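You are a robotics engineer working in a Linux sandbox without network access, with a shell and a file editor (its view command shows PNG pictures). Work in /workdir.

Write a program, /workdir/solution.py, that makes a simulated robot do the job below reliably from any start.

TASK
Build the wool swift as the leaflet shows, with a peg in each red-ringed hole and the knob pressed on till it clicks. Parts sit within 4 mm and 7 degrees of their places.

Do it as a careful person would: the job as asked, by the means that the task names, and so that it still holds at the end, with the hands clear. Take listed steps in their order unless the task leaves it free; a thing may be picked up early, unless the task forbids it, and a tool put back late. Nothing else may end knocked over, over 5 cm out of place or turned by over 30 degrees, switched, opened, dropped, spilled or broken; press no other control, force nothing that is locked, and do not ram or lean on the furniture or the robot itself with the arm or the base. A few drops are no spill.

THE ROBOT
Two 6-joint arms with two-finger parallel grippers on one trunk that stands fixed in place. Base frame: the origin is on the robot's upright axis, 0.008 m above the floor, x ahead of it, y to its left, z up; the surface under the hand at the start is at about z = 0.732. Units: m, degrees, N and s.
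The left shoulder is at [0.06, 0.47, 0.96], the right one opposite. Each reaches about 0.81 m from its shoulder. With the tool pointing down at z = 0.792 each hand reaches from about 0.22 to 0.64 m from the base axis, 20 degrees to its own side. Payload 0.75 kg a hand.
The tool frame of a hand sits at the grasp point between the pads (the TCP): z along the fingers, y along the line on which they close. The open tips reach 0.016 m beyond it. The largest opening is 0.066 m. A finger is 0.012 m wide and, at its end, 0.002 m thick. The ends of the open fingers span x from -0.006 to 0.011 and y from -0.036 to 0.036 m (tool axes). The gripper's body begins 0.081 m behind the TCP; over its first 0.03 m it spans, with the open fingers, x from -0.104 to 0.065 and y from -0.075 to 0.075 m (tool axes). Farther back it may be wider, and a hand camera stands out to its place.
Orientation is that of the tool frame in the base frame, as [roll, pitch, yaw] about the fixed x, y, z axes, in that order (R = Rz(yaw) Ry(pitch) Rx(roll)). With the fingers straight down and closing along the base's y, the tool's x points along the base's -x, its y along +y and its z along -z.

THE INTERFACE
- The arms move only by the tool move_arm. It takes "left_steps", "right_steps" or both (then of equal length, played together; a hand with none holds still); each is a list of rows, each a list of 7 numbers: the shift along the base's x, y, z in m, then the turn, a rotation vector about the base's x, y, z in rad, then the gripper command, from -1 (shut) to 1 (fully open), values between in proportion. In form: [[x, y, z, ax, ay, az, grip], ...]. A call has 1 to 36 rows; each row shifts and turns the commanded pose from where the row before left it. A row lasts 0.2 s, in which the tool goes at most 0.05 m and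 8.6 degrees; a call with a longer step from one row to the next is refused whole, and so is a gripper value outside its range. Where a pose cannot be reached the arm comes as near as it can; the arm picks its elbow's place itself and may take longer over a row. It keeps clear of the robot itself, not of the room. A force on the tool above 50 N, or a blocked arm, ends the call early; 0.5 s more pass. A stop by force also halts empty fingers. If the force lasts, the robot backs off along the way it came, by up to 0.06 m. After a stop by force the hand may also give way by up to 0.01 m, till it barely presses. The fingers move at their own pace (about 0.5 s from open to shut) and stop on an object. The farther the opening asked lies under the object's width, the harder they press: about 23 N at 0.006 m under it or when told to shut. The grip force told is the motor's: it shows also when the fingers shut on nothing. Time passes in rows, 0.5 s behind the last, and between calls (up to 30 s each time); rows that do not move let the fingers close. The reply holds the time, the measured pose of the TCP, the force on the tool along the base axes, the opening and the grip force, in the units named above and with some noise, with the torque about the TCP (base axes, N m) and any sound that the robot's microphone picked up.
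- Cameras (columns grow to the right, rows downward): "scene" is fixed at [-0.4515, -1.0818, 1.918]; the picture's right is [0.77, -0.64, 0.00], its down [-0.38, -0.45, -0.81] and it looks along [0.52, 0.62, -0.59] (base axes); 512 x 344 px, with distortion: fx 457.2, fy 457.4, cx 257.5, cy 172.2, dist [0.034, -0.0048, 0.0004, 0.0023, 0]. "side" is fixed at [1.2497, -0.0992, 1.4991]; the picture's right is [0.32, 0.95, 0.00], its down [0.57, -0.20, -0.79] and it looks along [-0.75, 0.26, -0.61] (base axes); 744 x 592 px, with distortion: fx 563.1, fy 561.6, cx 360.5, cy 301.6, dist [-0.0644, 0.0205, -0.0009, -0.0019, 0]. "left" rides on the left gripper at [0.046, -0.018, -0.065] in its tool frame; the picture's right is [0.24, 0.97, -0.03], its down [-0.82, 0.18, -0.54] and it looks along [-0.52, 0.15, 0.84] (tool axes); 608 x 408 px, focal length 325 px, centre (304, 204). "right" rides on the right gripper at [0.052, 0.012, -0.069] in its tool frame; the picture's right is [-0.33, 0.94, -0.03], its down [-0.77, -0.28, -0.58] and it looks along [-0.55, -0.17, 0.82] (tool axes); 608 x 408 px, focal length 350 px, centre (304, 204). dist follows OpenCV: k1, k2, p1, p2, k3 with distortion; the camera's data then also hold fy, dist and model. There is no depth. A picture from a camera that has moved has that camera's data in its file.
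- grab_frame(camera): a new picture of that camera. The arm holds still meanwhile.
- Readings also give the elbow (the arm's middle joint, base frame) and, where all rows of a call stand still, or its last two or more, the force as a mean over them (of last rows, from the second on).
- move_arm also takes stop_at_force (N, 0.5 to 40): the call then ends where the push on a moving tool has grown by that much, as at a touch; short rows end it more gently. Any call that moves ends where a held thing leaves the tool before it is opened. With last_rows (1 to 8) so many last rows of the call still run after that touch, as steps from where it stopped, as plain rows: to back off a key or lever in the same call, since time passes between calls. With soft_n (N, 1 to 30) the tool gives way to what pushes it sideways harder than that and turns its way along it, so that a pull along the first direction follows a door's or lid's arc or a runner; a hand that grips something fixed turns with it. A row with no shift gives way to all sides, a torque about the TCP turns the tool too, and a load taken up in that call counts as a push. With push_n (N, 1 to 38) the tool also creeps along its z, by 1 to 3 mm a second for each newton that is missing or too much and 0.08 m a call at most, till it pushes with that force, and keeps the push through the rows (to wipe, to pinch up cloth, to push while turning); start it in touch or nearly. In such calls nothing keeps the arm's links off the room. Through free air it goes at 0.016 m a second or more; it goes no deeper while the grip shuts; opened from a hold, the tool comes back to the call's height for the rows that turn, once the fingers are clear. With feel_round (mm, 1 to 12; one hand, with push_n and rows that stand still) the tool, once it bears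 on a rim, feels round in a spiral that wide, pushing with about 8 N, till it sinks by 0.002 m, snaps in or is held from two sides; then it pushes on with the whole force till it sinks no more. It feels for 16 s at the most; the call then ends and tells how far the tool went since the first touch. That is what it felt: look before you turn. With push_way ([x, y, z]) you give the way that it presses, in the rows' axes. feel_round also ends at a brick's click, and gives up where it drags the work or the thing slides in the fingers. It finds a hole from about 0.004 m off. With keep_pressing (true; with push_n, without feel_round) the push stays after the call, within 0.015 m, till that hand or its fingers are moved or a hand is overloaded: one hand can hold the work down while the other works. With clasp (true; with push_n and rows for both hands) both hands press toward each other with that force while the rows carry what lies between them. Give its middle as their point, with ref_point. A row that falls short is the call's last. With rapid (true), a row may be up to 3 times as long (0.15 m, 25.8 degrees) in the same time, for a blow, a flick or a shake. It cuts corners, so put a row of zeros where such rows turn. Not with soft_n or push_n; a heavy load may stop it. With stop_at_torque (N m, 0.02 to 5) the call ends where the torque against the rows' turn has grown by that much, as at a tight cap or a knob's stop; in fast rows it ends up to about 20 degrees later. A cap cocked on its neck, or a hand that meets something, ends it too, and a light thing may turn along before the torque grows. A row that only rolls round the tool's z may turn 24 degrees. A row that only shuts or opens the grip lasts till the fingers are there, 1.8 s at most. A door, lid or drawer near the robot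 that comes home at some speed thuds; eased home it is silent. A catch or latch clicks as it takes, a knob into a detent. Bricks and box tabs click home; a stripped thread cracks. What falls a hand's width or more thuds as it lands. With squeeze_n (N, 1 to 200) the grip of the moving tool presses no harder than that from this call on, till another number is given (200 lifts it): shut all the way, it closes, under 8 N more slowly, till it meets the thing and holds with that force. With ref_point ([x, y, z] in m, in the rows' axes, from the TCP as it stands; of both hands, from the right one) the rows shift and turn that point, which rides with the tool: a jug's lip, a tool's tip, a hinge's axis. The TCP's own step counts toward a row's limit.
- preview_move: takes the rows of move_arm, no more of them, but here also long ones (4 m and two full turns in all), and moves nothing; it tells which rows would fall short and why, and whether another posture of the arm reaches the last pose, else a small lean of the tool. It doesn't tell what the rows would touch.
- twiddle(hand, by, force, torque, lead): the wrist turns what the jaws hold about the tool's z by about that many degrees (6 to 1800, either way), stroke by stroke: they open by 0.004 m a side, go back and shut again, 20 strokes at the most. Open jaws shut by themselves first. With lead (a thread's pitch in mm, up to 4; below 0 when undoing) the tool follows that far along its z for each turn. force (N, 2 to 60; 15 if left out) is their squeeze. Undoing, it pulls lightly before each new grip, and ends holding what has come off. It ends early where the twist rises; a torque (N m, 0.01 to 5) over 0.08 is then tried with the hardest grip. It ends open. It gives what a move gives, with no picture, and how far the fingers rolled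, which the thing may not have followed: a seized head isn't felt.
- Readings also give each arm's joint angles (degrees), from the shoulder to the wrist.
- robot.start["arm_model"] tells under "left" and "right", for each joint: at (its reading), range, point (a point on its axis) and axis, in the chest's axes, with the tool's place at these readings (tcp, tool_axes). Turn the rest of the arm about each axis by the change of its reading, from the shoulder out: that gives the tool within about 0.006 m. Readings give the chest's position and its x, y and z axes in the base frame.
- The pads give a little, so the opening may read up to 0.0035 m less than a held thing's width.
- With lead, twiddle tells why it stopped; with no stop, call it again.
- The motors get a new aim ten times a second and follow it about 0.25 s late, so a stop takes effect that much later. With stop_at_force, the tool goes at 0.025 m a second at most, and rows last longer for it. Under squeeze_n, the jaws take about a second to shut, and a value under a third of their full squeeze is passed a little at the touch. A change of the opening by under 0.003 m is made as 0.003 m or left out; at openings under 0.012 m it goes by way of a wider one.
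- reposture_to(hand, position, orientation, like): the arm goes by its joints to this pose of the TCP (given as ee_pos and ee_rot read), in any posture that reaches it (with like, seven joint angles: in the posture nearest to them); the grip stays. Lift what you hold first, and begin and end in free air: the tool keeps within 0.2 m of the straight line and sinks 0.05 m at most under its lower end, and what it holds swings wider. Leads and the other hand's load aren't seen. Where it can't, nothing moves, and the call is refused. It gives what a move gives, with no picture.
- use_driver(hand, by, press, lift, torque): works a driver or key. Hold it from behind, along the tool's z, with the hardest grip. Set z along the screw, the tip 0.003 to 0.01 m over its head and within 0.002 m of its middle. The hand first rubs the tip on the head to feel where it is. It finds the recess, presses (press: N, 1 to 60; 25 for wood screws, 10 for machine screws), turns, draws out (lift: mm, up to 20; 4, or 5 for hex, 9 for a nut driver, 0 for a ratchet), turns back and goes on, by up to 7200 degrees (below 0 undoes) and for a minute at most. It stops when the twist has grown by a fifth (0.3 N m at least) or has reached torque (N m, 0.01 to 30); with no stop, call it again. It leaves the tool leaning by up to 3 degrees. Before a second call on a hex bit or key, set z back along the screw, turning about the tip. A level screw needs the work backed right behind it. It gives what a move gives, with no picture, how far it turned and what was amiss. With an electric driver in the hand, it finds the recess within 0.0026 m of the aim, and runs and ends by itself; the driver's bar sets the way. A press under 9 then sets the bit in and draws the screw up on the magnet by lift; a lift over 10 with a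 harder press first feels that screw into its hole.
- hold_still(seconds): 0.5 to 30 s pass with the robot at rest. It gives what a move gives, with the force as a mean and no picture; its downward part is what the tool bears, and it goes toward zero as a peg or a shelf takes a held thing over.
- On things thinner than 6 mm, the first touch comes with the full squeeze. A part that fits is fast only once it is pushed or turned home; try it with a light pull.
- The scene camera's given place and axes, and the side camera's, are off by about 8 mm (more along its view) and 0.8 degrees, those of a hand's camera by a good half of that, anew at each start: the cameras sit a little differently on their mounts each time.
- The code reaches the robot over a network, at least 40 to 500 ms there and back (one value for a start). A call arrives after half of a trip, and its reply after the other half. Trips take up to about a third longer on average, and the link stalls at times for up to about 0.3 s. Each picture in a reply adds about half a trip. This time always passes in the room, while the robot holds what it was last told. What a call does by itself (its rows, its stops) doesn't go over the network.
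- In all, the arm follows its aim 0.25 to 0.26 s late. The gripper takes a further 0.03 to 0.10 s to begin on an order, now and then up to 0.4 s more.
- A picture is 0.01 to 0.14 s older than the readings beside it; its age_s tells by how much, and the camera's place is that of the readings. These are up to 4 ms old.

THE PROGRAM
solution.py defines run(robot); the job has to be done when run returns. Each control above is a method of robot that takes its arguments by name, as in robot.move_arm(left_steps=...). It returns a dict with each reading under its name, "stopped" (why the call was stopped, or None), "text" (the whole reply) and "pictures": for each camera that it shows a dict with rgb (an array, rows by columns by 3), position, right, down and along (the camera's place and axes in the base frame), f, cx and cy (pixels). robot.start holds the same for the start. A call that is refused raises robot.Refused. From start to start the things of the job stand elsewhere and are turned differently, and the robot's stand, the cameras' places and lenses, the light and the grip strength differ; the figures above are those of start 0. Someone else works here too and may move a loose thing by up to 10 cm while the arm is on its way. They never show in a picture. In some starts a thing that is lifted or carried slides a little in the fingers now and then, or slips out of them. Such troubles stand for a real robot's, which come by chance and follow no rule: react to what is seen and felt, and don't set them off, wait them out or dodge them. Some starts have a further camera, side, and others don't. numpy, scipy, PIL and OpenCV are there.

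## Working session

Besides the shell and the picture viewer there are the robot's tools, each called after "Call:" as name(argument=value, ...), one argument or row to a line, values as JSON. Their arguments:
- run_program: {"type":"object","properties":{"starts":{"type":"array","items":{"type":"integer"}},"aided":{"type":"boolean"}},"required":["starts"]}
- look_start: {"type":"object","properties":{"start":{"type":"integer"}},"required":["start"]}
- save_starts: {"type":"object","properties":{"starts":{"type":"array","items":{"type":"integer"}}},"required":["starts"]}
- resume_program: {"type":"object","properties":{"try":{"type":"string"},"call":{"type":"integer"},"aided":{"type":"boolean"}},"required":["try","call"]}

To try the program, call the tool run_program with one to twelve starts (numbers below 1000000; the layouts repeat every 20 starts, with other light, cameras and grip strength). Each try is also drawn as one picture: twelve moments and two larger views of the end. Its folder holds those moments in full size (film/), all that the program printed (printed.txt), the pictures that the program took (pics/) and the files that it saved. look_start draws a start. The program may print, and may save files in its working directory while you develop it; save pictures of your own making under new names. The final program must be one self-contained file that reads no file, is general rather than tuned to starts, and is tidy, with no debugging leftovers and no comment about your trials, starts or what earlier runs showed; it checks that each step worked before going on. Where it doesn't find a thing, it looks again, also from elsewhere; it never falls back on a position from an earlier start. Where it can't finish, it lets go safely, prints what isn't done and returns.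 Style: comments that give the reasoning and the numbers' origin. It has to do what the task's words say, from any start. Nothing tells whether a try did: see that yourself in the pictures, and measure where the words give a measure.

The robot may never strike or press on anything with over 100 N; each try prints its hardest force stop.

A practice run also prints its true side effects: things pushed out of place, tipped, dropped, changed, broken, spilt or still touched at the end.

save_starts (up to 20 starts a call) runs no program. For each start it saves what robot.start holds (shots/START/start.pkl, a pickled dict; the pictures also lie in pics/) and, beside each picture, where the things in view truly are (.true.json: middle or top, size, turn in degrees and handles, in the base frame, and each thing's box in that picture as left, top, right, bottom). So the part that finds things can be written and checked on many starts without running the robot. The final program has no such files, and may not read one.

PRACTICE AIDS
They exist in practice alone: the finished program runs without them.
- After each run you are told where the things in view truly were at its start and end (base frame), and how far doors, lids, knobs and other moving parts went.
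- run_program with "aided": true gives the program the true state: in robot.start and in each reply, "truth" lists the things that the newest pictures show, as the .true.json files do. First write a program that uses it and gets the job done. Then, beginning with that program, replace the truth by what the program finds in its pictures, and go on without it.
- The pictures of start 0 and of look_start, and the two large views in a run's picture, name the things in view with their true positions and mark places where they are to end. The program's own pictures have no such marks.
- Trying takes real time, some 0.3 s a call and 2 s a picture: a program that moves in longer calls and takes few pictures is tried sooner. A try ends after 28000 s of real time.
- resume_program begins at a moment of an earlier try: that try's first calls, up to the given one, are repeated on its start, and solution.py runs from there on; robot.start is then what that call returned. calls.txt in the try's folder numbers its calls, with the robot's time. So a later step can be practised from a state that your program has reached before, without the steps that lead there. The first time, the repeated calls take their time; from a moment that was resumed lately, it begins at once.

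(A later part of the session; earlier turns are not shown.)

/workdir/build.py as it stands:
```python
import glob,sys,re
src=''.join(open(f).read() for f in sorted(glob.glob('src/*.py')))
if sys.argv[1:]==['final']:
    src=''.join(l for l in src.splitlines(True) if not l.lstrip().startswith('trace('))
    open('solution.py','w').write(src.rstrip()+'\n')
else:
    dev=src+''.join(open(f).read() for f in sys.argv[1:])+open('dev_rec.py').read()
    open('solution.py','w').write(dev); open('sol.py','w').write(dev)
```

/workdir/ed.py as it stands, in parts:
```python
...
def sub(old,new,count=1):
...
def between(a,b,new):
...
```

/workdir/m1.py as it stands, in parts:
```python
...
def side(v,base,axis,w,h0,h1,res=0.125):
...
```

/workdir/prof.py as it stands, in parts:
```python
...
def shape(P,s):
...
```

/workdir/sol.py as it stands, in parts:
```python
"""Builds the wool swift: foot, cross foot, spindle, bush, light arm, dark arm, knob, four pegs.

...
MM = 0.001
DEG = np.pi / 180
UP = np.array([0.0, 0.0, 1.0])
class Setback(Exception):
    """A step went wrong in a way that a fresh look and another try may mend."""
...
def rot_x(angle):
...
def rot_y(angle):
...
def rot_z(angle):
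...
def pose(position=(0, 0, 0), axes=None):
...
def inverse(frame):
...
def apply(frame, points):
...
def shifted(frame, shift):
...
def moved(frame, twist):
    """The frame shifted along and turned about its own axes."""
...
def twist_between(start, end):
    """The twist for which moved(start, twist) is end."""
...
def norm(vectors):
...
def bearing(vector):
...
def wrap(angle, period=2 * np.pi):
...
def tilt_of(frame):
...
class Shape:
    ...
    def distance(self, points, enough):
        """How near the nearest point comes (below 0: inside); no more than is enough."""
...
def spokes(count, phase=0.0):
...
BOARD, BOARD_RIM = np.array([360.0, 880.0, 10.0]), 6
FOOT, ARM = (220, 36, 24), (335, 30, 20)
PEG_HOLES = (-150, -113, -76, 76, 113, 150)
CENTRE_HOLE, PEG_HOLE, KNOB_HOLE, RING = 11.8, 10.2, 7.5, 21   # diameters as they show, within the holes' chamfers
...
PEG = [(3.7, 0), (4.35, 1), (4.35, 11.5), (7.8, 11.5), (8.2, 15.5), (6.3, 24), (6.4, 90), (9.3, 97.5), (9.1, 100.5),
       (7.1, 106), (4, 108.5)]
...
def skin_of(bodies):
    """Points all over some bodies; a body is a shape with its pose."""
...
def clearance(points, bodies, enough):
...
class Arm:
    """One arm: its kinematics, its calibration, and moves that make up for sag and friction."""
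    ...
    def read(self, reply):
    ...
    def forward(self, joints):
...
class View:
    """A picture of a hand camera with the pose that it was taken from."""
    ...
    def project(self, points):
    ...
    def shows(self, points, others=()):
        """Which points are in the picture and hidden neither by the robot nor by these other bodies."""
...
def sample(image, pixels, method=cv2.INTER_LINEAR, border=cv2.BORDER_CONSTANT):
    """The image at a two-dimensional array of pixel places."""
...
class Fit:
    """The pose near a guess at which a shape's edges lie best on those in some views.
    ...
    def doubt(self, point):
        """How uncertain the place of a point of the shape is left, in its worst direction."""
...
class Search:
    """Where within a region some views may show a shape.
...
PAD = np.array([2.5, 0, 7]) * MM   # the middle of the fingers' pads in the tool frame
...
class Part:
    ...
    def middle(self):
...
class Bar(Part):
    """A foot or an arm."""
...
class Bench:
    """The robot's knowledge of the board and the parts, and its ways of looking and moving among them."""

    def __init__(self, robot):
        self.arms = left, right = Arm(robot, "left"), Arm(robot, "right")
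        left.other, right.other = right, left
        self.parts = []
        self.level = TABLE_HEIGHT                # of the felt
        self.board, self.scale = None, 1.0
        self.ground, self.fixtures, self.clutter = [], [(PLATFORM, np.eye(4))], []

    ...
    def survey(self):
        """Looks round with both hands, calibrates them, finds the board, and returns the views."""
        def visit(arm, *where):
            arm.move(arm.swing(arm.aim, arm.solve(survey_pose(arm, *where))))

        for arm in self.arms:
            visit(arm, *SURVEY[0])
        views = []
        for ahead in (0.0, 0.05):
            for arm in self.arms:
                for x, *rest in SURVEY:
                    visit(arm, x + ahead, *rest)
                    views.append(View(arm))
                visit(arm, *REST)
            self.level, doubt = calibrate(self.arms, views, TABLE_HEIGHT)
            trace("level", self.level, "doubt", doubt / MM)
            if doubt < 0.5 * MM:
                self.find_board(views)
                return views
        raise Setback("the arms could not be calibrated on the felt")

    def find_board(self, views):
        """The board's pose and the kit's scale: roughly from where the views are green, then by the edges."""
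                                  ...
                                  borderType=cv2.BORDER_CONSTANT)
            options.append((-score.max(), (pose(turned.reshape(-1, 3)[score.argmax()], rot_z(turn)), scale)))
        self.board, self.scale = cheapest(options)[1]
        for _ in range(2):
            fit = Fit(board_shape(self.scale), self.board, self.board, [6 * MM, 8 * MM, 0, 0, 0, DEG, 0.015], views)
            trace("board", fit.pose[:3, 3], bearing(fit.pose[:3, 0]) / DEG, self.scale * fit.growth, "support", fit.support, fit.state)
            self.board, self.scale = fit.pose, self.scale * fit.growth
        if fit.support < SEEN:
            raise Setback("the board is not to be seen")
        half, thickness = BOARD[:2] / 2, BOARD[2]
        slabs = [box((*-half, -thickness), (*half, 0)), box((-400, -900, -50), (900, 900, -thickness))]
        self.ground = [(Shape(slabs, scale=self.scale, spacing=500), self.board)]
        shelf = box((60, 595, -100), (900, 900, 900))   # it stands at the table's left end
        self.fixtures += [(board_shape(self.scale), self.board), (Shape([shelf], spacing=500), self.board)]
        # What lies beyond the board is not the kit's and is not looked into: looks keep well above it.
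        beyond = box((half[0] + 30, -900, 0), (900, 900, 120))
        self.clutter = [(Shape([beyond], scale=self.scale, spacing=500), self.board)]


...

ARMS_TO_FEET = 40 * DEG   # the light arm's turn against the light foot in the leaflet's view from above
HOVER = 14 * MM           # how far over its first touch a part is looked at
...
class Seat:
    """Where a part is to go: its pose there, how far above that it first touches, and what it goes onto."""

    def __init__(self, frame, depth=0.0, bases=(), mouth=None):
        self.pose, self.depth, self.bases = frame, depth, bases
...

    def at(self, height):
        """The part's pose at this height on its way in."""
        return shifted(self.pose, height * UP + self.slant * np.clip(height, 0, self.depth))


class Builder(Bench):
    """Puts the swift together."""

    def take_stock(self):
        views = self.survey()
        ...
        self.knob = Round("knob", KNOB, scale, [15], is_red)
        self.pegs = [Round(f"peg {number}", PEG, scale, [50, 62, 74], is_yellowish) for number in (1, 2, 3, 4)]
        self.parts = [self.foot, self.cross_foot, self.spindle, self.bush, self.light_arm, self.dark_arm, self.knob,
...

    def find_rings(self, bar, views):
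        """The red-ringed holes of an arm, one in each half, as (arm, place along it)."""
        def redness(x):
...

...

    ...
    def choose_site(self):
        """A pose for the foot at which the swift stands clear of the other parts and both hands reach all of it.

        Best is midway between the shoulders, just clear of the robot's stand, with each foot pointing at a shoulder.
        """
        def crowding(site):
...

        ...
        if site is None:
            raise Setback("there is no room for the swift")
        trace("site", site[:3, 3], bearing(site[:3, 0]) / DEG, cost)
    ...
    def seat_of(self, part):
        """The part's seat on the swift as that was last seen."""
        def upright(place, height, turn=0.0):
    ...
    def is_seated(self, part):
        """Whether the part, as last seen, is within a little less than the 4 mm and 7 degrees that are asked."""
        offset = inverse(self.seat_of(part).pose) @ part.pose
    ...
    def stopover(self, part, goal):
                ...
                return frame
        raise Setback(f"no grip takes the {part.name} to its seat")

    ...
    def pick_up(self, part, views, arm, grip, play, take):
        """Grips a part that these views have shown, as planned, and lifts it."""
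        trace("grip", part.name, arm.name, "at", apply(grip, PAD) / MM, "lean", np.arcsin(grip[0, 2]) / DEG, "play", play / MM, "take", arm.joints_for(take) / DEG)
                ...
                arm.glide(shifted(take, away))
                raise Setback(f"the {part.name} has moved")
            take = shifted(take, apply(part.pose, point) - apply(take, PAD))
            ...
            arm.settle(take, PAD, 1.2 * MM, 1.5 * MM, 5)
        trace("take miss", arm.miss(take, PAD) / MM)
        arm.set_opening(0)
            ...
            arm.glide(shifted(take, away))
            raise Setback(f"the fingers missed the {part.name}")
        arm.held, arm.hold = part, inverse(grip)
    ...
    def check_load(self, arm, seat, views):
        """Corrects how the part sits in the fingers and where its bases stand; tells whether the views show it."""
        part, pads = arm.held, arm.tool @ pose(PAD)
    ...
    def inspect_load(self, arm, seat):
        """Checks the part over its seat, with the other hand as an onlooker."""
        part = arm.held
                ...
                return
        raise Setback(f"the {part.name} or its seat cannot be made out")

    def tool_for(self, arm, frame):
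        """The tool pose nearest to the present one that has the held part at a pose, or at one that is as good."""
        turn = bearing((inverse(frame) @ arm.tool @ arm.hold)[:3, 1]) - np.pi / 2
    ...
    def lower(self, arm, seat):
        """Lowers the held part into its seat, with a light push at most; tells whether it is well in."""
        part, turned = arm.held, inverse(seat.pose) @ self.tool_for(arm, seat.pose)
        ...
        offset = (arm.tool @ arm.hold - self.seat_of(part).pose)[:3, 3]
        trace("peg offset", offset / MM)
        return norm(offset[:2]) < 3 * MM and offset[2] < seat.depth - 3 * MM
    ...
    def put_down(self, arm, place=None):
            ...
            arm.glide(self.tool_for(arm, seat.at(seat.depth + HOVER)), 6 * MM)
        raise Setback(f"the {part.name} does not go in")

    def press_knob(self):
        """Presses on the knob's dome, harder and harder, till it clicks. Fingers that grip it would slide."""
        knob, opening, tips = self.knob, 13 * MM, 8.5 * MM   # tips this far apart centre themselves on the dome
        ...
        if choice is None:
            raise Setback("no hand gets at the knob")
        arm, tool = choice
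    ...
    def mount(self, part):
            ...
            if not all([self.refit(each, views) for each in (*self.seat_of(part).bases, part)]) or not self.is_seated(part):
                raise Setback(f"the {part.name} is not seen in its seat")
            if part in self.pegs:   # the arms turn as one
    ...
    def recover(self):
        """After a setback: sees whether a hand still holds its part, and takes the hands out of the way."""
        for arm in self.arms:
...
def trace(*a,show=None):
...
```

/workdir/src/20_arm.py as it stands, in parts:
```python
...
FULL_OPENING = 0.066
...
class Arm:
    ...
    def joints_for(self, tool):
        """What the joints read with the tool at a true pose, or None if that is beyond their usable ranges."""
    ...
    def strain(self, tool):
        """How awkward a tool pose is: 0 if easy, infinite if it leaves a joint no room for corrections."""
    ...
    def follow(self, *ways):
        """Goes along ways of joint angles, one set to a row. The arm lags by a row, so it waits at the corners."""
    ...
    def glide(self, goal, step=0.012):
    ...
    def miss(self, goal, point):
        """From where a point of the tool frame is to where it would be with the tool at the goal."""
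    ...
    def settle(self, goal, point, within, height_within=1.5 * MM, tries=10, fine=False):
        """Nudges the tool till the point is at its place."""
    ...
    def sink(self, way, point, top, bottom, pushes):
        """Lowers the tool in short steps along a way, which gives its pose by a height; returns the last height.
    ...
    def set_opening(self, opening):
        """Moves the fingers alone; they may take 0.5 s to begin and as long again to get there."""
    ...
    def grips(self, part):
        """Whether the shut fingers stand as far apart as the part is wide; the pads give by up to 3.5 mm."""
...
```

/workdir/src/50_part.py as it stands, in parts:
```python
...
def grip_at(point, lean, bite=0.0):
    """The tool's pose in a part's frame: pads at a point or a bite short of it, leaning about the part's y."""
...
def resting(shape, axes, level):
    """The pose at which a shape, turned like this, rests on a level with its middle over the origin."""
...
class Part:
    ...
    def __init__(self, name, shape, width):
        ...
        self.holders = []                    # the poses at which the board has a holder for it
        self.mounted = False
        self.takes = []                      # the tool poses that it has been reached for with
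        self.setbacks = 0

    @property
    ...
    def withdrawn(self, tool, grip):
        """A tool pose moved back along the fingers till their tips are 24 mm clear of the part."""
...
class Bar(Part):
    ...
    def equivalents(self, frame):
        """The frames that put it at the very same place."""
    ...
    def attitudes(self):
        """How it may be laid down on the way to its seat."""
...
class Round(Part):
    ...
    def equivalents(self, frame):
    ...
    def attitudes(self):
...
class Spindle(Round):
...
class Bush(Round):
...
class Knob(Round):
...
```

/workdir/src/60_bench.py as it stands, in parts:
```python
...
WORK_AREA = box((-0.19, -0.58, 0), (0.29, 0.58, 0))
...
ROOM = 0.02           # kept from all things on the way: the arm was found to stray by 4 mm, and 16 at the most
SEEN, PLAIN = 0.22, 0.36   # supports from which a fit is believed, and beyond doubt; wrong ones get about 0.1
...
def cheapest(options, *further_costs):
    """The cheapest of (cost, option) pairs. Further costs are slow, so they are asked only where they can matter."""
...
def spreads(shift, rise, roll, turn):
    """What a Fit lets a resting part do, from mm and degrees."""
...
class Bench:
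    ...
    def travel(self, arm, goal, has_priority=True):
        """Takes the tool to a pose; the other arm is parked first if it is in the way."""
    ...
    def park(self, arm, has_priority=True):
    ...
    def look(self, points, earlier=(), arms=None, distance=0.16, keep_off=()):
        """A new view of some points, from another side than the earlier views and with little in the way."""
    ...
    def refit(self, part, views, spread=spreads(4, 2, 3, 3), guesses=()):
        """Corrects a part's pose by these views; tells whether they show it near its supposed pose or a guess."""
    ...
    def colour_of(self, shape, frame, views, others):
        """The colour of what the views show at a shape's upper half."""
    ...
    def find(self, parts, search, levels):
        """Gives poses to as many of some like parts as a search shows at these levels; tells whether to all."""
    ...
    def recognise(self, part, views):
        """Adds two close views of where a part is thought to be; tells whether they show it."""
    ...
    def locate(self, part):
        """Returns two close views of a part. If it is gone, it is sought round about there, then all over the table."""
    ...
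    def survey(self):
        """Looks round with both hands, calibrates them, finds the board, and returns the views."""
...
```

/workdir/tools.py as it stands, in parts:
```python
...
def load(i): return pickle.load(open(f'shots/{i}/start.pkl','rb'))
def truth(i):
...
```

View /workdir/start0/pics/000_scene.png

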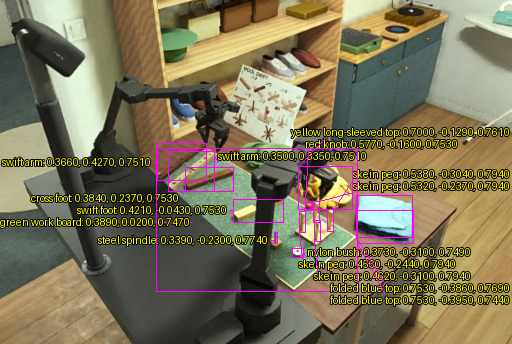

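```bash
cd /workdir && cp src/70_build.py old70.py && cat > src/65_hands.py <<'E'
# ---------------------------------------------------------------- picking up and putting down

LIFT = 35 * MM                           # clears the deepest hole that a part may stand in
HOVER = 16 * MM                          # how far over its first touch a held part is looked at
DROP = 5 * MM                            # how far over its hole a peg is let go
PLAYS = np.array([26, 18, 12, 7]) * MM   # how much wider than a part the fingers open; the more, the safer


class Seat:
    """Where a part is to go: its pose there, how far above that it first touches, and what it goes onto."""

    def __init__(self, frame, depth=0.0, bases=(), mouth=None):
        self.pose, self.depth, self.bases = frame, depth, bases
        self.slant = np.zeros(3) if mouth is None else (mouth - frame[:3, 3]) * [1, 1, 0] / depth

    def at(self, height):
        """The part's pose at this height on its way in."""
        return shifted(self.pose, height * UP + self.slant * np.clip(height, 0, self.depth))


class Handler(Bench):
    """Takes parts from where they lie to where they are wanted."""

    @property
    def carrier(self):
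        """The arm that holds a part, if any does."""
        return next((arm for arm in self.arms if arm.held), None)

    def track(self, base, views, spread=spreads(3, 1, 1, 3), guesses=()):
        """Corrects the pose of a part of the swift, and of all that moves with it; tells whether it is seen."""
        before = base.pose
        seen = self.refit(base, views, spread, guesses)
        for rider in base.riders:
            if rider.mounted and rider is not base:
                rider.pose = base.pose @ inverse(before) @ rider.pose
        return seen

    # ---- planning

    def hand_for(self, arm, part, frame, grip, rise, openings=None):
        """The cost of the best way round to have a grip on a part at this pose, and its (tool pose, opening).

        The hand has to be able to back off along its fingers, and to rise so far with the part.
        """
        obstacles = self.bodies(part)

        def awkwardness(option):
            tool = option[0]
            return (arm.strain(part.withdrawn(tool, grip)) + arm.strain(shifted(tool, rise * UP))) / 4

        def crowding(option):
            tool, opening = option
            bodies = arm.bodies(arm.reach(tool), opening)
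            fingers, rest = skin_of(bodies[:2]), skin_of(bodies[2:])
            # A finger that brushes a loose neighbour only pushes it aside; anything more is out of the question.
            if clearance(fingers, self.fixtures + self.ground, MM) < 0.5 * MM:
                return np.inf
            backed_off = skin_of(arm.bodies(arm.reach(part.withdrawn(tool, grip)), opening)[2:])
            beside_fingers = clearance(fingers, obstacles, 0.02)
            beside_rest = clearance(np.r_[rest, backed_off], obstacles + self.ground, 0.03)
            if beside_fingers < -4 * MM or beside_rest < 3 * MM:
                return np.inf
            return 3 * np.exp(-beside_fingers / (4 * MM)) + 4 * np.exp(-beside_rest / (8 * MM))

        tools = [each @ grip for each in part.equivalents(frame)]
        strains = [(arm.strain(tool), tool) for tool in tools if abs(tool[2, 1]) < part.slant and tool[2, 2] < -0.45]
        return cheapest([(strain + 0.2 * rank ** 2, (tool, opening)) for strain, tool in strains
                         for rank, opening in enumerate(openings or part.girth + PLAYS)], awkwardness, crowding)

    def plan_grip(self, part, start, seat):
        """The best way to take a part from a pose to a seat, as (arm, grip, tool pose, opening); or None."""
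        least, best = np.inf, None
        for (cost, grip), arm in itertools.product(sorted(part.grips(), key=lambda pair: pair[0]), self.arms):
            if cost >= least:
                break
            taking, hand = self.hand_for(arm, part, start, grip, LIFT)
            if cost + taking < least:
                # Whatever went wrong with an earlier grip may do so again, so unlike ones are preferred.
                cost += sum(2 * np.exp(-norm(twist_between(hand[0], take) / np.repeat([0.02, 20 * DEG], 3)))
                            for take in part.takes)
                cost += taking + self.hand_for(arm, part, seat.pose, grip, seat.depth + HOVER)[0]
                if cost < least:
                    least, best = cost, (arm, grip, *hand)
        trace("plan", part.name, "cost", least)
        return best

    def stopover(self, part, seat):
        """A free place on the felt where a part can be gripped anew, if no single grip takes it to its seat.

        The hand can turn a part by a quarter at a time, so one that is upside down is first laid on its side.
        """
        others, options = self.bodies(part), []
        for x, y, turn in itertools.product(np.linspace(-0.12, 0.12, 5), np.linspace(-0.36, 0.36, 13),
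                                            range(0, 360, 30)):
            spot = apply(self.board, [x, y, 0])
            reach = min(norm((arm.shoulder - spot)[:2]) for arm in self.arms)
            for axes in part.attitudes():
                frame = pose(spot, rot_z(turn * DEG)) @ resting(part.shape, axes, 0)
                room = clearance(apply(frame, part.shape.corners), others, 0.12)
                if room > ROOM:
                    options.append((((reach - 0.45) / 0.12) ** 2 + 0.12 / room, frame))
        for _, frame in sorted(options, key=lambda pair: pair[0])[:150]:
            if self.plan_grip(part, part.pose, Seat(frame)) and self.plan_grip(part, frame, seat):
                return Seat(frame)
        raise Setback(f"no grip takes the {part.name} to its seat")

    # ---- picking up

    def pick_up(self, part, views, arm, grip, take, opening):
        """Grips a part that these views have shown, as planned, and lifts it."""
        def give_up(reason):
            arm.glide(part.withdrawn(take, grip))
            raise Setback(reason)

        trace("grip", part.name, arm.name, "at", apply(grip, PAD) / MM, "lean", np.arctan2(grip[0, 2], -grip[2, 2]) / DEG, "play", (opening - part.girth) / MM, "take", arm.joints_for(take) / DEG)
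        part.takes.append(take)
        point = apply(inverse(part.pose) @ take, PAD)
        self.park(arm.other)
        arm.opening = opening
        self.travel(arm, part.withdrawn(take, grip))
        # Someone may have moved it meanwhile, so look again from above it and with the fingers round it.
        for lowered in (False, True):
            views.append(View(arm))
            glance = self.fit(part, part.pose, views[-1:], spreads(1, 0.5, 0.5, 1))
            trace("glance", part.name, glance.support, show=(views[-1:], part.shape, glance.pose))
            if glance.support < GLIMPSED * part.contrast or not self.refit(part, views):
                give_up(f"the {part.name} has moved")
            take = shifted(take, apply(part.pose, point) - apply(take, PAD))
            if not lowered:
                arm.settle(part.withdrawn(take, grip), PAD, 1.5 * MM, 3 * MM, 4)
                arm.glide(take @ pose(-3 * MM * UP))
            arm.settle(take, PAD, 1.2 * MM, 1.5 * MM, 6)
        trace("take miss", arm.miss(take, PAD) / MM)
        if norm(arm.miss(take, PAD)) > 4 * MM:
            give_up(f"the fingers do not get round the {part.name}")
        arm.set_opening(0)
        trace("gap", arm.gap / MM, part.width / MM)
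        if not arm.grips(part):
            arm.set_opening(opening)
            give_up(f"the fingers missed the {part.name}")
        arm.held, arm.hold = part, inverse(grip)
        arm.glide(shifted(take, LIFT * UP), 6 * MM)   # slowly, out of the hole that it may stand in

    # ---- putting down

    def check_load(self, arm, seat, views):
        """Corrects how the part sits in the fingers and where its bases stand; tells whether the views show it."""
        part, pads = arm.held, arm.tool @ pose(PAD)
        # The pads fix the part sideways; it may slide between them and swivel about the line that they close on.
        spread = [4 * MM, 0.7 * MM, 5 * MM, DEG, 5 * DEG, DEG, 0]
        for x, swivel, z in itertools.product((0, -2, 2), repeat=3):
            guess = moved(pads, np.array([x, 0, z, 0, swivel, 0, 0]) * spread) @ pose(-PAD) @ arm.hold
            fit = Fit(part.shape, guess, pads, spread, views, self.bodies())
            trace("hold", part.name, (x, swivel, z), "support", fit.support, "state", fit.state * [4, .7, 5, 1, 5, 1, 0], "doubt", fit.doubt(np.zeros(3)) / MM, show=(views, part.shape, fit.pose))
            if fit.support > (PLAIN if x or swivel or z else SEEN) * part.contrast:
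                if fit.doubt(np.zeros(3)) > 0.7 * MM:
                    break
                arm.hold = inverse(arm.tool) @ fit.pose
                return all([self.track(base, views) for base in seat.bases])
        return False

    def inspect_load(self, arm, seat):
        """Checks the part over its seat, with the other hand as an onlooker."""
        part, down = arm.held, self.tool_for(arm, seat.pose)
        near = part.shape.skin[norm(part.shape.skin[:, :2]) < 0.06]
        points = np.concatenate([apply(frame, near) for frame in (arm.tool @ arm.hold, seat.pose)])
        swept = [(shape, tool @ inverse(arm.tool) @ frame) for shape, frame in arm.bodies(arm.joints, FULL_OPENING)
                 for tool in (down, part.withdrawn(down, inverse(arm.hold)))]
        views = [View(arm)]
        for _ in range(3):
            views.append(self.look(points, views, [arm.other], 0.2, swept))
            if self.check_load(arm, seat, views):
                return
        raise Setback(f"the {part.name} or its seat cannot be made out")

    @staticmethod
    def tool_for(arm, frame):
        """The tool pose nearest to the present one that has the held part at a pose, or at one that is as good."""
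        turn = bearing((inverse(frame) @ arm.tool @ arm.hold)[:3, 1]) - np.pi / 2
        if isinstance(arm.held, Bar):
            turn -= wrap(turn, np.pi)
        return frame @ pose(axes=rot_z(turn)) @ inverse(arm.hold)

    def carry(self, arm, seat):
        """Takes the held part to just above a seat; returns how far the fingers may open there."""
        _, hand = self.hand_for(arm, arm.held, seat.pose, inverse(arm.hold), seat.depth + HOVER)
        if hand is None:
            raise Setback(f"the {arm.held.name} cannot be put there as it is held")
        tool, opening = hand
        trace("put", arm.joints_for(tool) / DEG)
        self.park(arm.other)
        self.travel(arm, shifted(tool, (seat.depth + HOVER) * UP))
        if not arm.grips(arm.held):
            raise Setback(f"the {arm.held.name} has slipped")
        return opening

    def lower(self, arm, seat):
        """Lowers the held part into its seat, with a light push at most; tells whether it is well in."""
        turned = inverse(seat.pose) @ self.tool_for(arm, seat.pose)
        height = arm.sink(lambda over: seat.at(over) @ turned, arm.hold[:3, 3], seat.depth, 1.2 * MM, (0, 0, 2, 4, 6))
        arm.follow([arm.joints])   # takes the push off, or the hand would drop as it opens
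        return height < max(3 * MM, seat.depth - 6 * MM)

    def let_go(self, arm, opening):
        part, here = arm.held, arm.tool
        part.pose, arm.held = here @ arm.hold, None
        arm.set_opening(opening)
        arm.glide(part.withdrawn(here, inverse(arm.hold)))

    def lay_down(self, arm, place):
        """Puts the held part down where a millimetre does not matter."""
        opening = self.carry(arm, place)
        with contextlib.suppress(Setback):
            self.inspect_load(arm, place)
        self.lower(arm, place)
        self.let_go(arm, opening)

    def put_back(self, arm):
        """Returns the held part to where it was taken from, which may be a hole."""
        self.lay_down(arm, Seat(arm.held.pose, LIFT - HOVER))

    def recover(self):
        """After a setback: sees whether a hand still holds its part, and takes the hands out of the way."""
        arm = self.carrier
        if arm:
            arm.set_opening(0)
            if not arm.grips(arm.held):
                print(f"The {arm.held.name} slipped out of the fingers.")
                trace("DROPPED", arm.held.name)
                under = arm.tool @ arm.hold
                arm.held.pose, arm.held = shifted(under, (self.level - under[2, 3]) * UP), None
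        for arm in self.arms:
            with contextlib.suppress(Unreachable):
                if arm.tool[2, 3] < self.level + 0.12:
                    arm.glide(shifted(arm.tool, 0.05 * UP))
        for arm in self.arms:
            with contextlib.suppress(Unreachable):
                self.park(arm)


E
cat > src/70_build.py <<'E'
# ---------------------------------------------------------------- building

ARMS_TO_FEET = 40 * DEG   # the light arm's turn against the light foot in the leaflet's view from above
HOLE_FLOOR = 4            # mm of wood under the foot's blind hole
KNOB_GAP = 3.5            # mm between arms and knob: 4.8 as it rests on the spindle, 2 once it has clicked
PATIENCE = 10             # tries for each part


class Builder(Handler):
    """Puts the swift together."""

    def make_kit(self):
        """The parts in the leaflet's order."""
        scale = self.scale
        self.foot, self.cross_foot = Bar("foot", FOOT, True, scale), Bar("cross foot", FOOT, False, scale)
        self.light_arm = Bar("light arm", ARM, True, scale, PEG_HOLES)
        self.dark_arm = Bar("dark arm", ARM, False, scale, PEG_HOLES)
        self.spindle, self.bush, self.knob = Spindle("spindle", scale), Bush("bush", scale), Knob("knob", scale)
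        self.pegs = [Peg(f"peg {number}", scale) for number in (1, 2, 3, 4)]
        self.stack = [self.foot, self.cross_foot, self.spindle, self.bush, self.light_arm, self.dark_arm, self.knob]
        self.parts = self.stack + self.pegs
        self.foot.riders = self.cross_foot.riders = self.parts
        self.light_arm.riders = self.dark_arm.riders = [self.light_arm, self.dark_arm, *self.pegs]
        self.spindle.holders = [self.board @ pose(BLOCK_HOLE * scale * MM)]
        for peg in self.pegs:
            peg.holders = [self.board @ pose(hole * scale * MM) for hole in RACK_HOLES]

    def take_stock(self):
        views = self.survey()
        self.make_kit()
        search = Search(views, apply(self.board, WORK_AREA))
        # The plainest things first, so that their edges are not taken for a smaller thing's.
        for alike in ([self.dark_arm, self.light_arm], [self.cross_foot, self.foot], self.pegs, [self.knob],
                      [self.bush], [self.spindle]):
            self.find(alike, search, [self.level, self.table])
        for part in self.parts:
            if part.pose is None:
                views += self.locate(part)
        for light, dark in ((self.foot, self.cross_foot), (self.light_arm, self.dark_arm)):
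            dark.pose, light.pose = sorted((light.pose, dark.pose),
                                           key=lambda frame: self.colour_of(dark.shape, frame, views, ())[1])
        # The hand leans outward, so the nearest pegs are taken first.
        shoulder = min((arm.shoulder for arm in self.arms), key=lambda point: norm(point - self.pegs[0].middle))
        frames = sorted((peg.pose for peg in self.pegs), key=lambda frame: norm(frame[:3, 3] - shoulder))
        for peg, frame in zip(self.pegs, frames):
            peg.pose = frame
        self.peg_shoulder = shoulder
        self.rings = [ring for bar in (self.light_arm, self.dark_arm) for ring in self.find_rings(bar, views)]

    def find_rings(self, bar, views):
        """The red-ringed holes of an arm, one in each half, as (arm, place along it)."""
        def redness(x):
            points = apply(bar.pose, ([x, 0, ARM[2]] + 0.41 * RING * spokes(16)) * self.scale * MM)
            seen = [(view, points[view.shows(points)]) for view in views]
            tones = [sample(view.tones, view.project(spots)[None])[0] for view, spots in seen if len(spots)]
            return np.median(np.concatenate(tones) @ [0, 1, -1]) if tones else -np.inf

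        place = abs(max(PEG_HOLES, key=redness))
        trace("rings", bar.name, place, [round(redness(x)) if np.isfinite(redness(x)) else None for x in PEG_HOLES])
        bar.shape = bar.make_shape((-place, place))
        return [(bar, side * place * self.scale * MM) for side in (-1, 1)]

    # ---- where things go

    def choose_site(self):
        """A pose for the foot at which the swift stands clear of the other parts and both hands reach all of it.

        Best is midway between the shoulders, just clear of the robot's stand, with each foot pointing at a shoulder.
        """
        def crowding(site):
            crossed = [site, site @ pose(axes=rot_z(np.pi / 2))]
            feet = np.concatenate([apply(frame, self.foot.shape.skin[::3]) for frame in crossed])
            if np.any(abs(apply(inverse(self.board), feet)[:, :2]) > BOARD[:2] * self.scale * MM / 2):
                return np.inf
            raised = pose((self.foot.height + self.bush.height) * UP, rot_z(ARMS_TO_FEET))
            arms = np.concatenate([apply(frame @ raised, self.light_arm.shape.skin[::3]) for frame in crossed])
            late = self.fixtures + [part.body for part in (self.knob, *self.pegs)]
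            rooms = np.array([clearance(feet, self.bodies(self.foot), 0.06), clearance(arms, late, 0.06)])
            return np.sum((0.06 / rooms - 1) ** 2) if rooms.min() > 0.01 else np.inf

        options = []
        for x, y, turn in itertools.product(np.arange(0.36, 0.56, 0.015), np.arange(-0.12, 0.13, 0.02),
                                            range(-40, 41, 10)):
            site = pose([x, y, self.level], rot_z((50 + turn) * DEG))
            # The hand that sets the pegs has to reach past the middle, if with a light load and more lean.
            rings = apply(site @ pose(axes=rot_z(ARMS_TO_FEET)), self.rings[0][1] * spokes(4))
            reach = max(norm((rings - self.peg_shoulder)[:, :2]).max() - 0.07,
                        *(norm((site[:3, 3] - arm.shoulder)[:2]) for arm in self.arms))
            options.append((((reach - 0.55) / 0.05) ** 2 + (turn / 25) ** 2, site))
        _, site = cheapest(options, crowding)
        if site is None:
            raise Setback("there is no room for the swift")
        trace("site", site[:3, 3], bearing(site[:3, 0]) / DEG, _)
        return site

    def seat_of(self, part):
        """The part's seat on the swift as that was last seen."""
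        def upright(place, height, turn=0.0):
            return pose([*place[:2], self.level + height], rot_z(turn))

        def across(bar):
            return bearing(bar.pose[:3, 0]) + np.pi / 2

        if part is self.foot:
            return Seat(self.site)
        feet = self.foot.height
        if part is self.cross_foot:
            return Seat(upright(self.foot.middle, 0, across(self.foot)), feet, [self.foot])
        hole = apply(self.cross_foot.pose, feet * UP)
        floor = HOLE_FLOOR * self.scale * MM
        if part is self.spindle:
            return Seat(upright(hole, floor), feet - floor, [self.foot, self.cross_foot])
        tip, length = apply(self.spindle.pose, self.spindle.height * UP), floor + self.spindle.height
        post = [self.cross_foot, self.spindle]
        if part is self.bush:
            return Seat(upright(hole, feet), length - feet, post, tip)
        under = feet + self.bush.height
        if part is self.light_arm:
            turn = across(self.cross_foot) + ARMS_TO_FEET
            return Seat(upright(self.spindle.middle, under, turn), length - under, post, tip)
        if part is self.dark_arm:
            return Seat(upright(self.light_arm.middle, under, across(self.light_arm)), length - under, [self.light_arm])
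        if part is self.knob:
            over = under + self.dark_arm.height + KNOB_GAP * self.scale * MM
            return Seat(upright(self.dark_arm.middle, over), length - over, [self.dark_arm])
        bar, place = self.rings[self.pegs.index(part)]
        tenon = PEG[2][1] * self.scale * MM
        return Seat(pose(apply(bar.pose, [place, 0, bar.height]) - tenon * UP), tenon, [bar])

    def is_seated(self, part):
        """Whether the part, as last seen, is within a little less than the 4 mm and 7 degrees that are asked."""
        offset = inverse(self.seat_of(part).pose) @ part.pose
        turn = abs(wrap(bearing(offset[:3, 0]), np.pi))
        trace("seated?", part.name, offset[:3, 3] / MM, "tilt", tilt_of(offset) / DEG, "turn", turn / DEG)
        # The spindle keeps bush and knob straight; they are too squat for their tilt to be seen that finely.
        if tilt_of(offset) > (25 if part in (self.bush, self.knob) else 6.5) * DEG or abs(offset[2, 3]) > 3.5 * MM:
            return False
        if part is self.foot:   # it need only be handy
            return norm(offset[:2, 3]) < 10 * MM and turn < 6 * DEG
        return norm(offset[:2, 3]) < 3.5 * MM and (turn < 6 * DEG or not isinstance(part, Bar))

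    # ---- mounting

    def line_up(self, arm):
        """Brings the held peg to just above its hole; tells whether both cameras see it there.

        The arms rock under the lightest touch of a held peg, and shake their pegs out. So a peg is dropped in.
        """
        peg = arm.held
        for height, within in ((DROP + 5 * MM, MM), (DROP, 0.5 * MM), (DROP, 0.5 * MM), (DROP, 0.5 * MM)):
            seat = self.seat_of(peg)
            goal = self.tool_for(arm, seat.at(seat.depth + height))
            arm.settle(goal, arm.hold[:3, 3], within, 2 * MM, 12, fine=True)
            if not self.check_load(arm, seat, [View(arm), View(arm.other)]):
                break
            offset = inverse(self.seat_of(peg).at(seat.depth + DROP)) @ arm.tool @ arm.hold
            trace("peg offset", offset[:3, 3] / MM, "tilt", tilt_of(offset) / DEG)
            if norm(offset[:2, 3]) < 0.8 * MM and offset[2, 3] < 2.5 * MM and tilt_of(offset) < 2.5 * DEG:
                return True
        return False

    def insert(self, arm):
        """Puts the held part into its seat, and looks whether it is there."""
        part = arm.held
        opening = self.carry(arm, self.seat_of(part))
        self.disturbed = True
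        for _ in range(3):
            self.inspect_load(arm, self.seat_of(part))
            seat = self.seat_of(part)
            if self.line_up(arm) if part in self.pegs else self.lower(arm, seat):
                break
            arm.glide(self.tool_for(arm, seat.at(seat.depth + HOVER)), 6 * MM)
        else:
            raise Setback(f"the {part.name} does not go in")
        self.let_go(arm, opening)
        part.pose = self.seat_of(part).pose
        views = [View(arm), View(arm.other)]
        for base in seat.bases:
            self.track(base, views)
        if not (self.refit(part, views) and self.is_seated(part)):
            raise Setback(f"the {part.name} is not seen in its seat")
        self.disturbed = False

    def press_knob(self):
        """Presses on the knob's dome, harder and harder, till it clicks. Fingers that grip it would slide."""
        knob, opening, tips = self.knob, 13 * MM, 8.5 * MM   # tips this far apart centre themselves on the dome
        frame, options = pose(knob.middle - knob.shape.middle), []
        for arm, lean in itertools.product(self.arms, (0, 10, 20, 30, 40)):
            grip = grip_at(knob.height * UP, lean * DEG, tips)
            cost, hand = self.hand_for(arm, knob, frame, grip, LIFT, [opening])
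            options.append((cost + (lean / 20) ** 2, (arm, hand)))
        _, choice = cheapest(options)
        if choice is None:
            raise Setback("no hand gets at the knob")
        arm, (tool, _) = choice
        trace("press", arm.name, arm.joints_for(tool) / DEG, tilt_of(tool) / DEG)
        self.park(arm.other)
        arm.opening = opening
        self.travel(arm, shifted(tool, LIFT * UP))
        self.disturbed = True
        arm.sink(lambda height: shifted(tool, height * UP), PAD + tips * UP, 2 * MM, -8 * MM, (0, *range(3, 40, 3)))
        arm.glide(shifted(tool, LIFT * UP))
        if not self.clicked:
            raise Setback("the knob has not clicked")

    @property
    def clicked(self):
        return any(arm.clicks for arm in self.arms)

    def fetch(self, part):
        """Picks a part up so that it can go into its seat, by way of a stopover if need be, unless it is there."""
        for _ in range(3):
            views = self.locate(part)
            if part is self.foot:
                self.site = self.choose_site()
            if self.is_seated(part):
                return
            seat = self.seat_of(part)
            plan = self.plan_grip(part, part.pose, seat)
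            if plan:
                self.pick_up(part, views, *plan)
                return
            place = self.stopover(part, seat)
            self.pick_up(part, views, *self.plan_grip(part, part.pose, place))
            self.lay_down(self.carrier, place)
        raise Setback(f"the {part.name} cannot be taken the right way up")

    def mount(self, part):
        """One try at having a part in its seat. After two tries with one grip, it is put back and gripped anew."""
        if self.carrier and (self.carrier.held is not part or part.tries % 2):
            self.put_back(self.carrier)
        if part in self.pegs and sum(peg.tries for peg in self.pegs) == 1:   # the farthest ring first
            self.rings.sort(key=lambda ring: -norm(apply(ring[0].pose, [ring[1], 0, 0]) - self.peg_shoulder))
        if not self.carrier:
            self.fetch(part)
        if self.carrier:
            self.insert(self.carrier)
        if part is self.knob and not self.clicked:
            self.press_knob()
        part.mounted = True

    def check_swift(self):
        """Looks where the swift stands now; what is not seen in its seat has to be mounted anew."""
        mounted = [part for part in self.parts if part.mounted]
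        views = []
        for _ in range(3 if mounted else 0):
            views.append(self.look(skin_of([part.body for part in mounted]), views, distance=0.28))
        # The feet may have been pushed over the felt, and the arms turn freely.
        for bar in [bar for bar in (self.cross_foot, self.foot) if bar.mounted][:1]:
            self.track(bar, views, spreads(5, 1, 1, 4), [shifted(bar.pose, way) for way in (0, *0.012 * spokes(6))])
        for bar in [bar for bar in (self.dark_arm, self.light_arm) if bar.mounted][:1]:
            turns = [bar.pose @ pose(axes=rot_z(turn * DEG)) for turn in range(-40, 41, 5)]
            self.track(bar, views, spreads(2, 1, 2, 3), turns)
        # The top part holds those under it in place, and the knob, once it has clicked, holds them all.
        for part in [part for part in reversed(mounted) if part in self.pegs or not self.clicked]:
            guesses = [part.pose, self.seat_of(part).pose]
            part.mounted = self.refit(part, views, guesses=guesses) and self.is_seated(part)
            if part.mounted and part in self.stack:
                break
        self.disturbed = False

    # ---- the whole job

    def next_part(self):
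        """The first part that is not mounted, or of the pegs the one tried least; None if that is hopeless."""
        if self.clicked:
            self.knob.mounted = True
        waiting = [part for part in self.stack if not part.mounted]
        waiting += sorted((peg for peg in self.pegs if not peg.mounted), key=lambda peg: (peg.tries + 0) // 2)
        return waiting[0] if waiting and waiting[0].tries < PATIENCE else None

    def build(self):
        self.take_stock()
        self.disturbed = False   # whether the swift may have been touched since it was last looked at
        for _ in range(PATIENCE * len(self.parts)):
            try:
                if self.disturbed or not self.next_part():
                    self.check_swift()
                part = self.next_part()
                if part is None:
                    return
                part.tries += 1
                self.mount(part)
            except Setback as setback:
                trace("SETBACK", setback)
                print(f"Trying again: {setback}.")
                with contextlib.suppress(Setback):
                    self.recover()

    def leave(self):
        """Takes the hands away, empty, and tells what is not done."""
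        for _ in range(3):
            with contextlib.suppress(Setback):
                if self.carrier:
                    self.put_back(self.carrier)
            with contextlib.suppress(Setback):
                self.recover()
        missing = [part.name for part in self.parts if not part.mounted] if self.parts else ["all parts"]
        trace("END", missing)
        print(f"Not mounted: {', '.join(missing)}." if missing else "The swift is built.")


def run(robot):
    builder = Builder(robot)
    try:
        builder.build()
    except Setback as setback:
        trace("SETBACK", setback)
        print(f"Cannot go on: {setback}.")
    builder.leave()
E
cat ed.py; python - <<'E'
from ed import *
sub('''        self.mounted = False
        self.takes = []                      # the tool poses that it has been reached for with
        self.setbacks = 0
''','''        self.riders = []                     # the parts that move with it once they are mounted
        self.mounted = False
        self.tries = 0                       # at mounting it
        self.takes = []                      # the tool poses that it has been reached for with
''')
sub('''FOOT, ARM = (220''','''BLOCK_HOLE, RACK_HOLES = np.array([-76.5, -255, 0]), np.array([(x, y, 1) for x in (44, 124) for y in (-280, -350)])
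FOOT, ARM = (220''')
E
python build.py && python -c "import sol"
```

```text
import glob
def sub(old,new,count=1):
    hits=[f for f in glob.glob('src/*.py') if old in open(f).read()]
    assert len(hits)==1,(hits,old)
    s=open(hits[0]).read(); assert count==0 or s.count(old)==count,(s.count(old),old)
    open(hits[0],'w').write(s.replace(old,new))
def between(a,b,new):
    hits=[f for f in glob.glob('src/*.py') if a in open(f).read()]
    assert len(hits)==1,(hits,a)
    s=open(hits[0]).read(); assert s.count(a)==1,a; i=s.index(a); j=s.index(b,i+1) if b else len(s)
    open(hits[0],'w').write(s[:i]+new+s[j:])
```

```bash
cd /workdir && wc -l src/* && grep -n "GLIMPSED\|tries\|BLOCK_HOLE" src/*.py | cut -c1-150; grep -h -B1 "has moved" runs/013*/trace.txt | cut -c1-160 | head -40
```

```text
   114 src/00_head.py
   185 src/10_shape.py
   275 src/20_arm.py
    95 src/30_view.py
   107 src/35_calib.py
   116 src/40_fit.py
    95 src/45_search.py
   160 src/50_part.py
   303 src/60_bench.py
   240 src/65_hands.py
   310 src/70_build.py
  2000 total
src/10_shape.py:149:BLOCK_HOLE, RACK_HOLES = np.array([-76.5, -255, 0]), np.array([(x, y, 1) for x in (44, 124) for y in (-280, -350)])
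src/20_arm.py:233:    def settle(self, goal, point, within, height_within=1.5 * MM, tries=10, fine=False):
src/20_arm.py:235:        for _ in range(tries):
src/20_arm.py:262:                self.settle(way(height()), point, 1.3 * MM, tries=2)
src/50_part.py:30:        self.tries = 0                       # at mounting it
src/65_hands.py:126:            if glance.support < GLIMPSED * part.contrast or not self.refit(part, views):
src/70_build.py:6:PATIENCE = 10             # tries for each part
src/70_build.py:24:        self.spindle.holders = [self.board @ pose(BLOCK_HOLE * scale * MM)]
src/70_build.py:229:        """One try at having a part in its seat. After two tries with one grip, it is put back and gripped anew."""
src/70_build.py:230:        if self.carrier and (self.carrier.held is not part or part.tries % 2):
src/70_build.py:232:        if part in self.pegs and sum(peg.tries for peg in self.pegs) == 1:   # the farthest ring first
src/70_build.py:269:        waiting += sorted((peg for peg in self.pegs if not peg.mounted), key=lambda peg: (peg.tries + 0) // 2)
src/70_build.py:270:        return waiting[0] if waiting and waiting[0].tries < PATIENCE else None
src/70_build.py:282:                part.tries += 1
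[440] refit peg 3 support 0.157 moved [-0.009  0.334  0.14 ] tilt 0.082 doubt 0.697 #94
[440] SETBACK the peg 3 has moved
--
[455] refit peg 3 support 0.197 moved [-0.319  0.584  0.036] tilt 0.011 doubt 0.689 #101
[455] SETBACK the peg 3 has moved
--
[470] refit peg 3 support 0.19 moved [-0.221  0.355  0.003] tilt 0.189 doubt 0.695 #108
[470] SETBACK the peg 3 has moved
--
[485] refit peg 3 support 0.164 moved [-0.088 -0.175  0.034] tilt 0.196 doubt 0.699 #115
[485] SETBACK the peg 3 has moved
--
[504] refit peg 3 support 0.172 moved [0.252 0.196 0.19 ] tilt 0.197 doubt 0.701 #123
[504] SETBACK the peg 3 has moved
--
[451] refit peg 4 support 0.201 moved [0.41  0.309 0.13 ] tilt 0.087 doubt 0.659 #77
[451] SETBACK the peg 4 has moved
--
[513] refit peg 3 support 0.017 moved [-0.329 -0.322 -0.032] tilt 0.153 doubt 0.805 #95
[513] SETBACK the peg 3 has moved
--
[527] refit peg 3 support 0.081 moved [-0.084 -0.488  0.056] tilt 0.05 doubt 0.684 #103
[527] SETBACK the peg 3 has moved
--
[541] refit peg 3 support 0.11 moved [-0.35  -0.093  0.012] tilt 0.194 doubt 0.639 #111
[541] SETBACK the peg 3 has moved
--
[559] refit peg 3 support -0.036 moved [-0.061 -0.411  0.045] tilt 0.171 doubt 0.792 #120
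[559] SETBACK the peg 3 has moved
--
[387] refit peg 2 support 0.216 moved [0.413 0.23  0.228] tilt 0.107 doubt 0.698 #73
[387] SETBACK the peg 2 has moved
--
[401] refit peg 2 support 0.183 moved [0.108 0.097 0.153] tilt 0.134 doubt 0.704 #80
[401] SETBACK the peg 2 has moved
--
[415] refit peg 2 support 0.128 moved [0.611 0.192 0.205] tilt 0.239 doubt 0.71 #87
[415] SETBACK the peg 2 has moved
--
[429] refit peg 2 support 0.157 moved [-0.331  0.438  0.069] tilt 0.157 doubt 0.688 #94
```

```bash
cd /workdir && python - <<'E'
from ed import *
between('''    def pick_up(self''','''        trace("take miss"''','''    def pick_up(self, part, views, arm, grip, take, opening):
        """Grips a part that these views have shown, as planned, and lifts it."""
        def approach():
            self.park(arm.other)
            arm.opening = opening
            self.travel(arm, part.withdrawn(take, grip))

        def still_there():
            views.append(View(arm))
            return self.refit(part, views[-1:], spreads(1, 0.5, 0.5, 1)) and self.refit(part, views)

        def drift():
            return apply(part.pose, point) - apply(take, PAD)

        def give_up(reason):
            arm.glide(part.withdrawn(take, grip))
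            raise Setback(reason)

        trace("grip", part.name, arm.name, "at", apply(grip, PAD) / MM, "lean", np.arctan2(grip[0, 2], -grip[2, 2]) / DEG, "play", (opening - part.girth) / MM, "take", arm.joints_for(take) / DEG)
        part.takes.append(take)
        point = apply(inverse(part.pose) @ take, PAD)
        approach()
        # Someone may have moved it meanwhile. From straight above a pale peg may not show on the pale rack, though.
        if not still_there():
            if not self.recognise(part, views) or norm(drift()) > 3 * MM:
                raise Setback(f"the {part.name} has moved")
            approach()
        take = shifted(take, drift())
        arm.settle(part.withdrawn(take, grip), PAD, 1.5 * MM, 3 * MM, 4)
        arm.glide(take @ pose(-3 * MM * UP))
        arm.settle(take, PAD, 1.5 * MM, 2 * MM, 4)
        if not still_there():
            give_up(f"the {part.name} is not seen between the fingers")
        take = shifted(take, drift())
        arm.settle(take, PAD, 1.2 * MM, 1.5 * MM, 6)
''')
sub('''(peg.tries + 0) // 2''','''peg.tries // 2''')
sub('''        """Brings the held peg to just above''','''        """Brings the held peg to just above''')
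sub('''    def make_kit(self):''','''    def __init__(self, robot):
        super().__init__(robot)
        self.site = None         # the foot's place
        self.rings = []          # the pegs' places
        self.disturbed = False   # whether the swift may have been touched since it was last looked at

    def make_kit(self):''')
sub('''        self.disturbed = False   # whether the swift may have been touched since it was last looked at
        for _ in range(PAT''','''        for _ in range(PAT''')
E
cat > sim.py <<'E'
# sim.py [layouts]: the whole logic on a perfect kinematic robot with oracle perception
import sol as S, numpy as np, sys, time, traceback
from tools import *
from scipy.spatial.transform import Rotation
MM,DEG=S.MM,S.DEG
class Fake:
    class Refused(Exception): pass
    def __init__(s,i): s.start=load(i)
W={}
def play(arm,rows):
    B=W['B']; W['rows']+=len(rows); W['calls']+=1
    arm.joints=arm.aim.copy(); arm.read_pose=arm.forward(arm.joints); held=W.get(arm.name)
    if held: held[0].true=arm.tool@held[1]
    if held and arm.opening>0:
        p=held[0]; W[arm.name]=held=None
        if p in B.pegs and S.norm((p.true-B.seat_of(p).pose)[:2,3])<.002: p.true=B.seat_of(p).pose
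    if not held and arm.opening==0:
        for p in B.parts:
            if p.shape.distance(S.apply(S.inverse(p.true)@arm.tool,S.PAD[None]),.02)<.005: W[arm.name]=held=(p,S.inverse(arm.tool)@p.true)
    arm.gap=held[0].width if held else arm.opening
    if abs(arm.opening-.013)<1e-6 and arm.tool[2,3]<B.knob.true[2,3]+B.knob.height+.013: arm.clicks+=1
S.Arm.play=play
def vinit(v,arm):
    W['pics']+=1; v.arm=arm; v.joints=arm.joints; v.place()
S.View.__init__=vinit
def refit(B,part,views,spread=None,guesses=()):
    ok=min(S.norm(S.apply(g,part.shape.middle)-S.apply(part.true,part.shape.middle)) for g in (guesses or [part.pose]))<.012
    if ok: part.pose=part.true
    return ok
S.Bench.refit=refit
S.Handler.check_load=lambda B,arm,seat,views:True
class Se:
    def __init__(s,*a): pass
S.Search=Se
def find(B,parts,search,levels):
    for p in parts: p.pose=p.true
    return True
S.Bench.find=find
class FF:
    def __init__(s,*a): s.pose,s.growth,s.support,s.state=W['board'],W['scale']/W['B'].scale,1,np.zeros(7)
def world(i,rng=None):
    T=truth(i); b=[t for t in T if 'board' in t['name']][0]; sc=b['size'][0]/.88
    B=W['B']=S.Builder(Fake(i)); B.level=b['foot_top_z'][0]+.01*sc; B.scale=sc
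    B.board=S.pose([*b['centre'][:2],B.level],S.rot_z((b['yaw']+90)*DEG)); B.furnish(); B.make_kit()
    pool=list(T)
    for p in B.parts:
        key={'foot':'swift foot','light arm':'swift arm','dark arm':'swift arm'}.get(p.name,'peg' if 'peg' in p.name else p.name)
        C=sorted([t for t in pool if key in t['name']],key=lambda t:t['centre'][1] if 'arm' in key else np.hypot(t['centre'][0]-.06,t['centre'][1]+.47))
        t=C[0]; pool.remove(t); R=S.rot_z(t['yaw']*DEG)
        if t['tilt']:
            if isinstance(p,S.Bar) and t['tilt']>8: R=min([R@S.rot_x(k*t['tilt']*DEG) for k in(1,-1)],key=lambda R:-R[1,2])
            elif not isinstance(p,S.Bar): R=R@S.rot_y(t['tilt']*DEG)
        p.true=S.pose(t['centre'],R)@S.pose(-p.shape.middle); p.pose=p.true
    B.peg_shoulder=B.arms[1].shoulder; B.rings=[(bar,k*.113*sc) for bar in(B.light_arm,B.dark_arm) for k in(-1,1)]
    B.take_stock=lambda:None
    return B
def scatter(B,rng,lying):
    for p in B.parts:
        if rng.random()<.5:
            for _ in range(50):
                R=S.rot_y(np.pi/2) if lying and not isinstance(p,S.Bar) and rng.random()<.6 else np.eye(3)
                a=rng.uniform(0,6.3); turn=S.bearing(p.true[:3,0])+rng.uniform(-.3,.3) if isinstance(p,S.Bar) else rng.uniform(0,6.3)
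                f=S.pose([*(p.middle[:2]+rng.uniform(.03,.1)*np.array([np.cos(a),np.sin(a)])),0],S.rot_z(turn))@S.resting(p.shape,R,B.level)
                loc=S.apply(S.inverse(B.board)@f,p.shape.middle)
                if S.clearance(S.apply(f,p.shape.skin),B.bodies(p),.01)>.008 and np.all(abs(loc[:2])<[.16,.41]): p.true=p.pose=f; break
if __name__=='__main__':
  for a in sys.argv[1:] or map(str,range(20)):
    i,_,seed=a.partition(':'); i=int(i); W.clear(); W.update(rows=0,calls=0,pics=0); t=time.time(); S._OUT=open(f'v/sim_{a}.txt','w'); S.print=lambda *a,**k:print(*a,**k) if 'file' in k else 0
    B=world(i)
    if seed: scatter(B,np.random.default_rng(int(seed)*100+i),int(seed)%2)
    try: B.build(); B.leave()
    except Exception: traceback.print_exc()
    L=open(f'v/sim_{a}.txt').read().split('\n'); import collections
    costs=[L[k-1].split()[-1][:3]+l.split(' at ')[0].split()[-1][0] for k,l in enumerate(L) if l.startswith('[0] grip')]
    print(a,B.site is not None and B.site[:2,3].round(2),' '.join(costs),W['calls'],W['rows'],W['pics'],'t%.0f'%(time.time()-t),dict(collections.Counter(l[12:] for l in L if 'SETBACK' in l)),[p.name for p in B.parts if not p.mounted],flush=True)
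E
python - <<'E'
from ed import *
sub('''            raise Setback("the board is not to be seen")
        half,''','''            raise Setback("the board is not to be seen")

    def furnish(self):
        """Sets up what the hands have to keep clear of round the board."""
        half,''')
sub('''                self.find_board(views)
''','''                self.find_board(views)
                self.furnish()
''')
E
export OMP_NUM_THREADS=1; python build.py && timeout 500 python sim.py 0
```

```text
0 [0.39 0.  ] 0.5r 1.1l 0.4r 1.9r 0.6l 1.0l 2.2r 0.5r 0.5r 0.2r 0.2r 252 1812 110 t102 {} []
```

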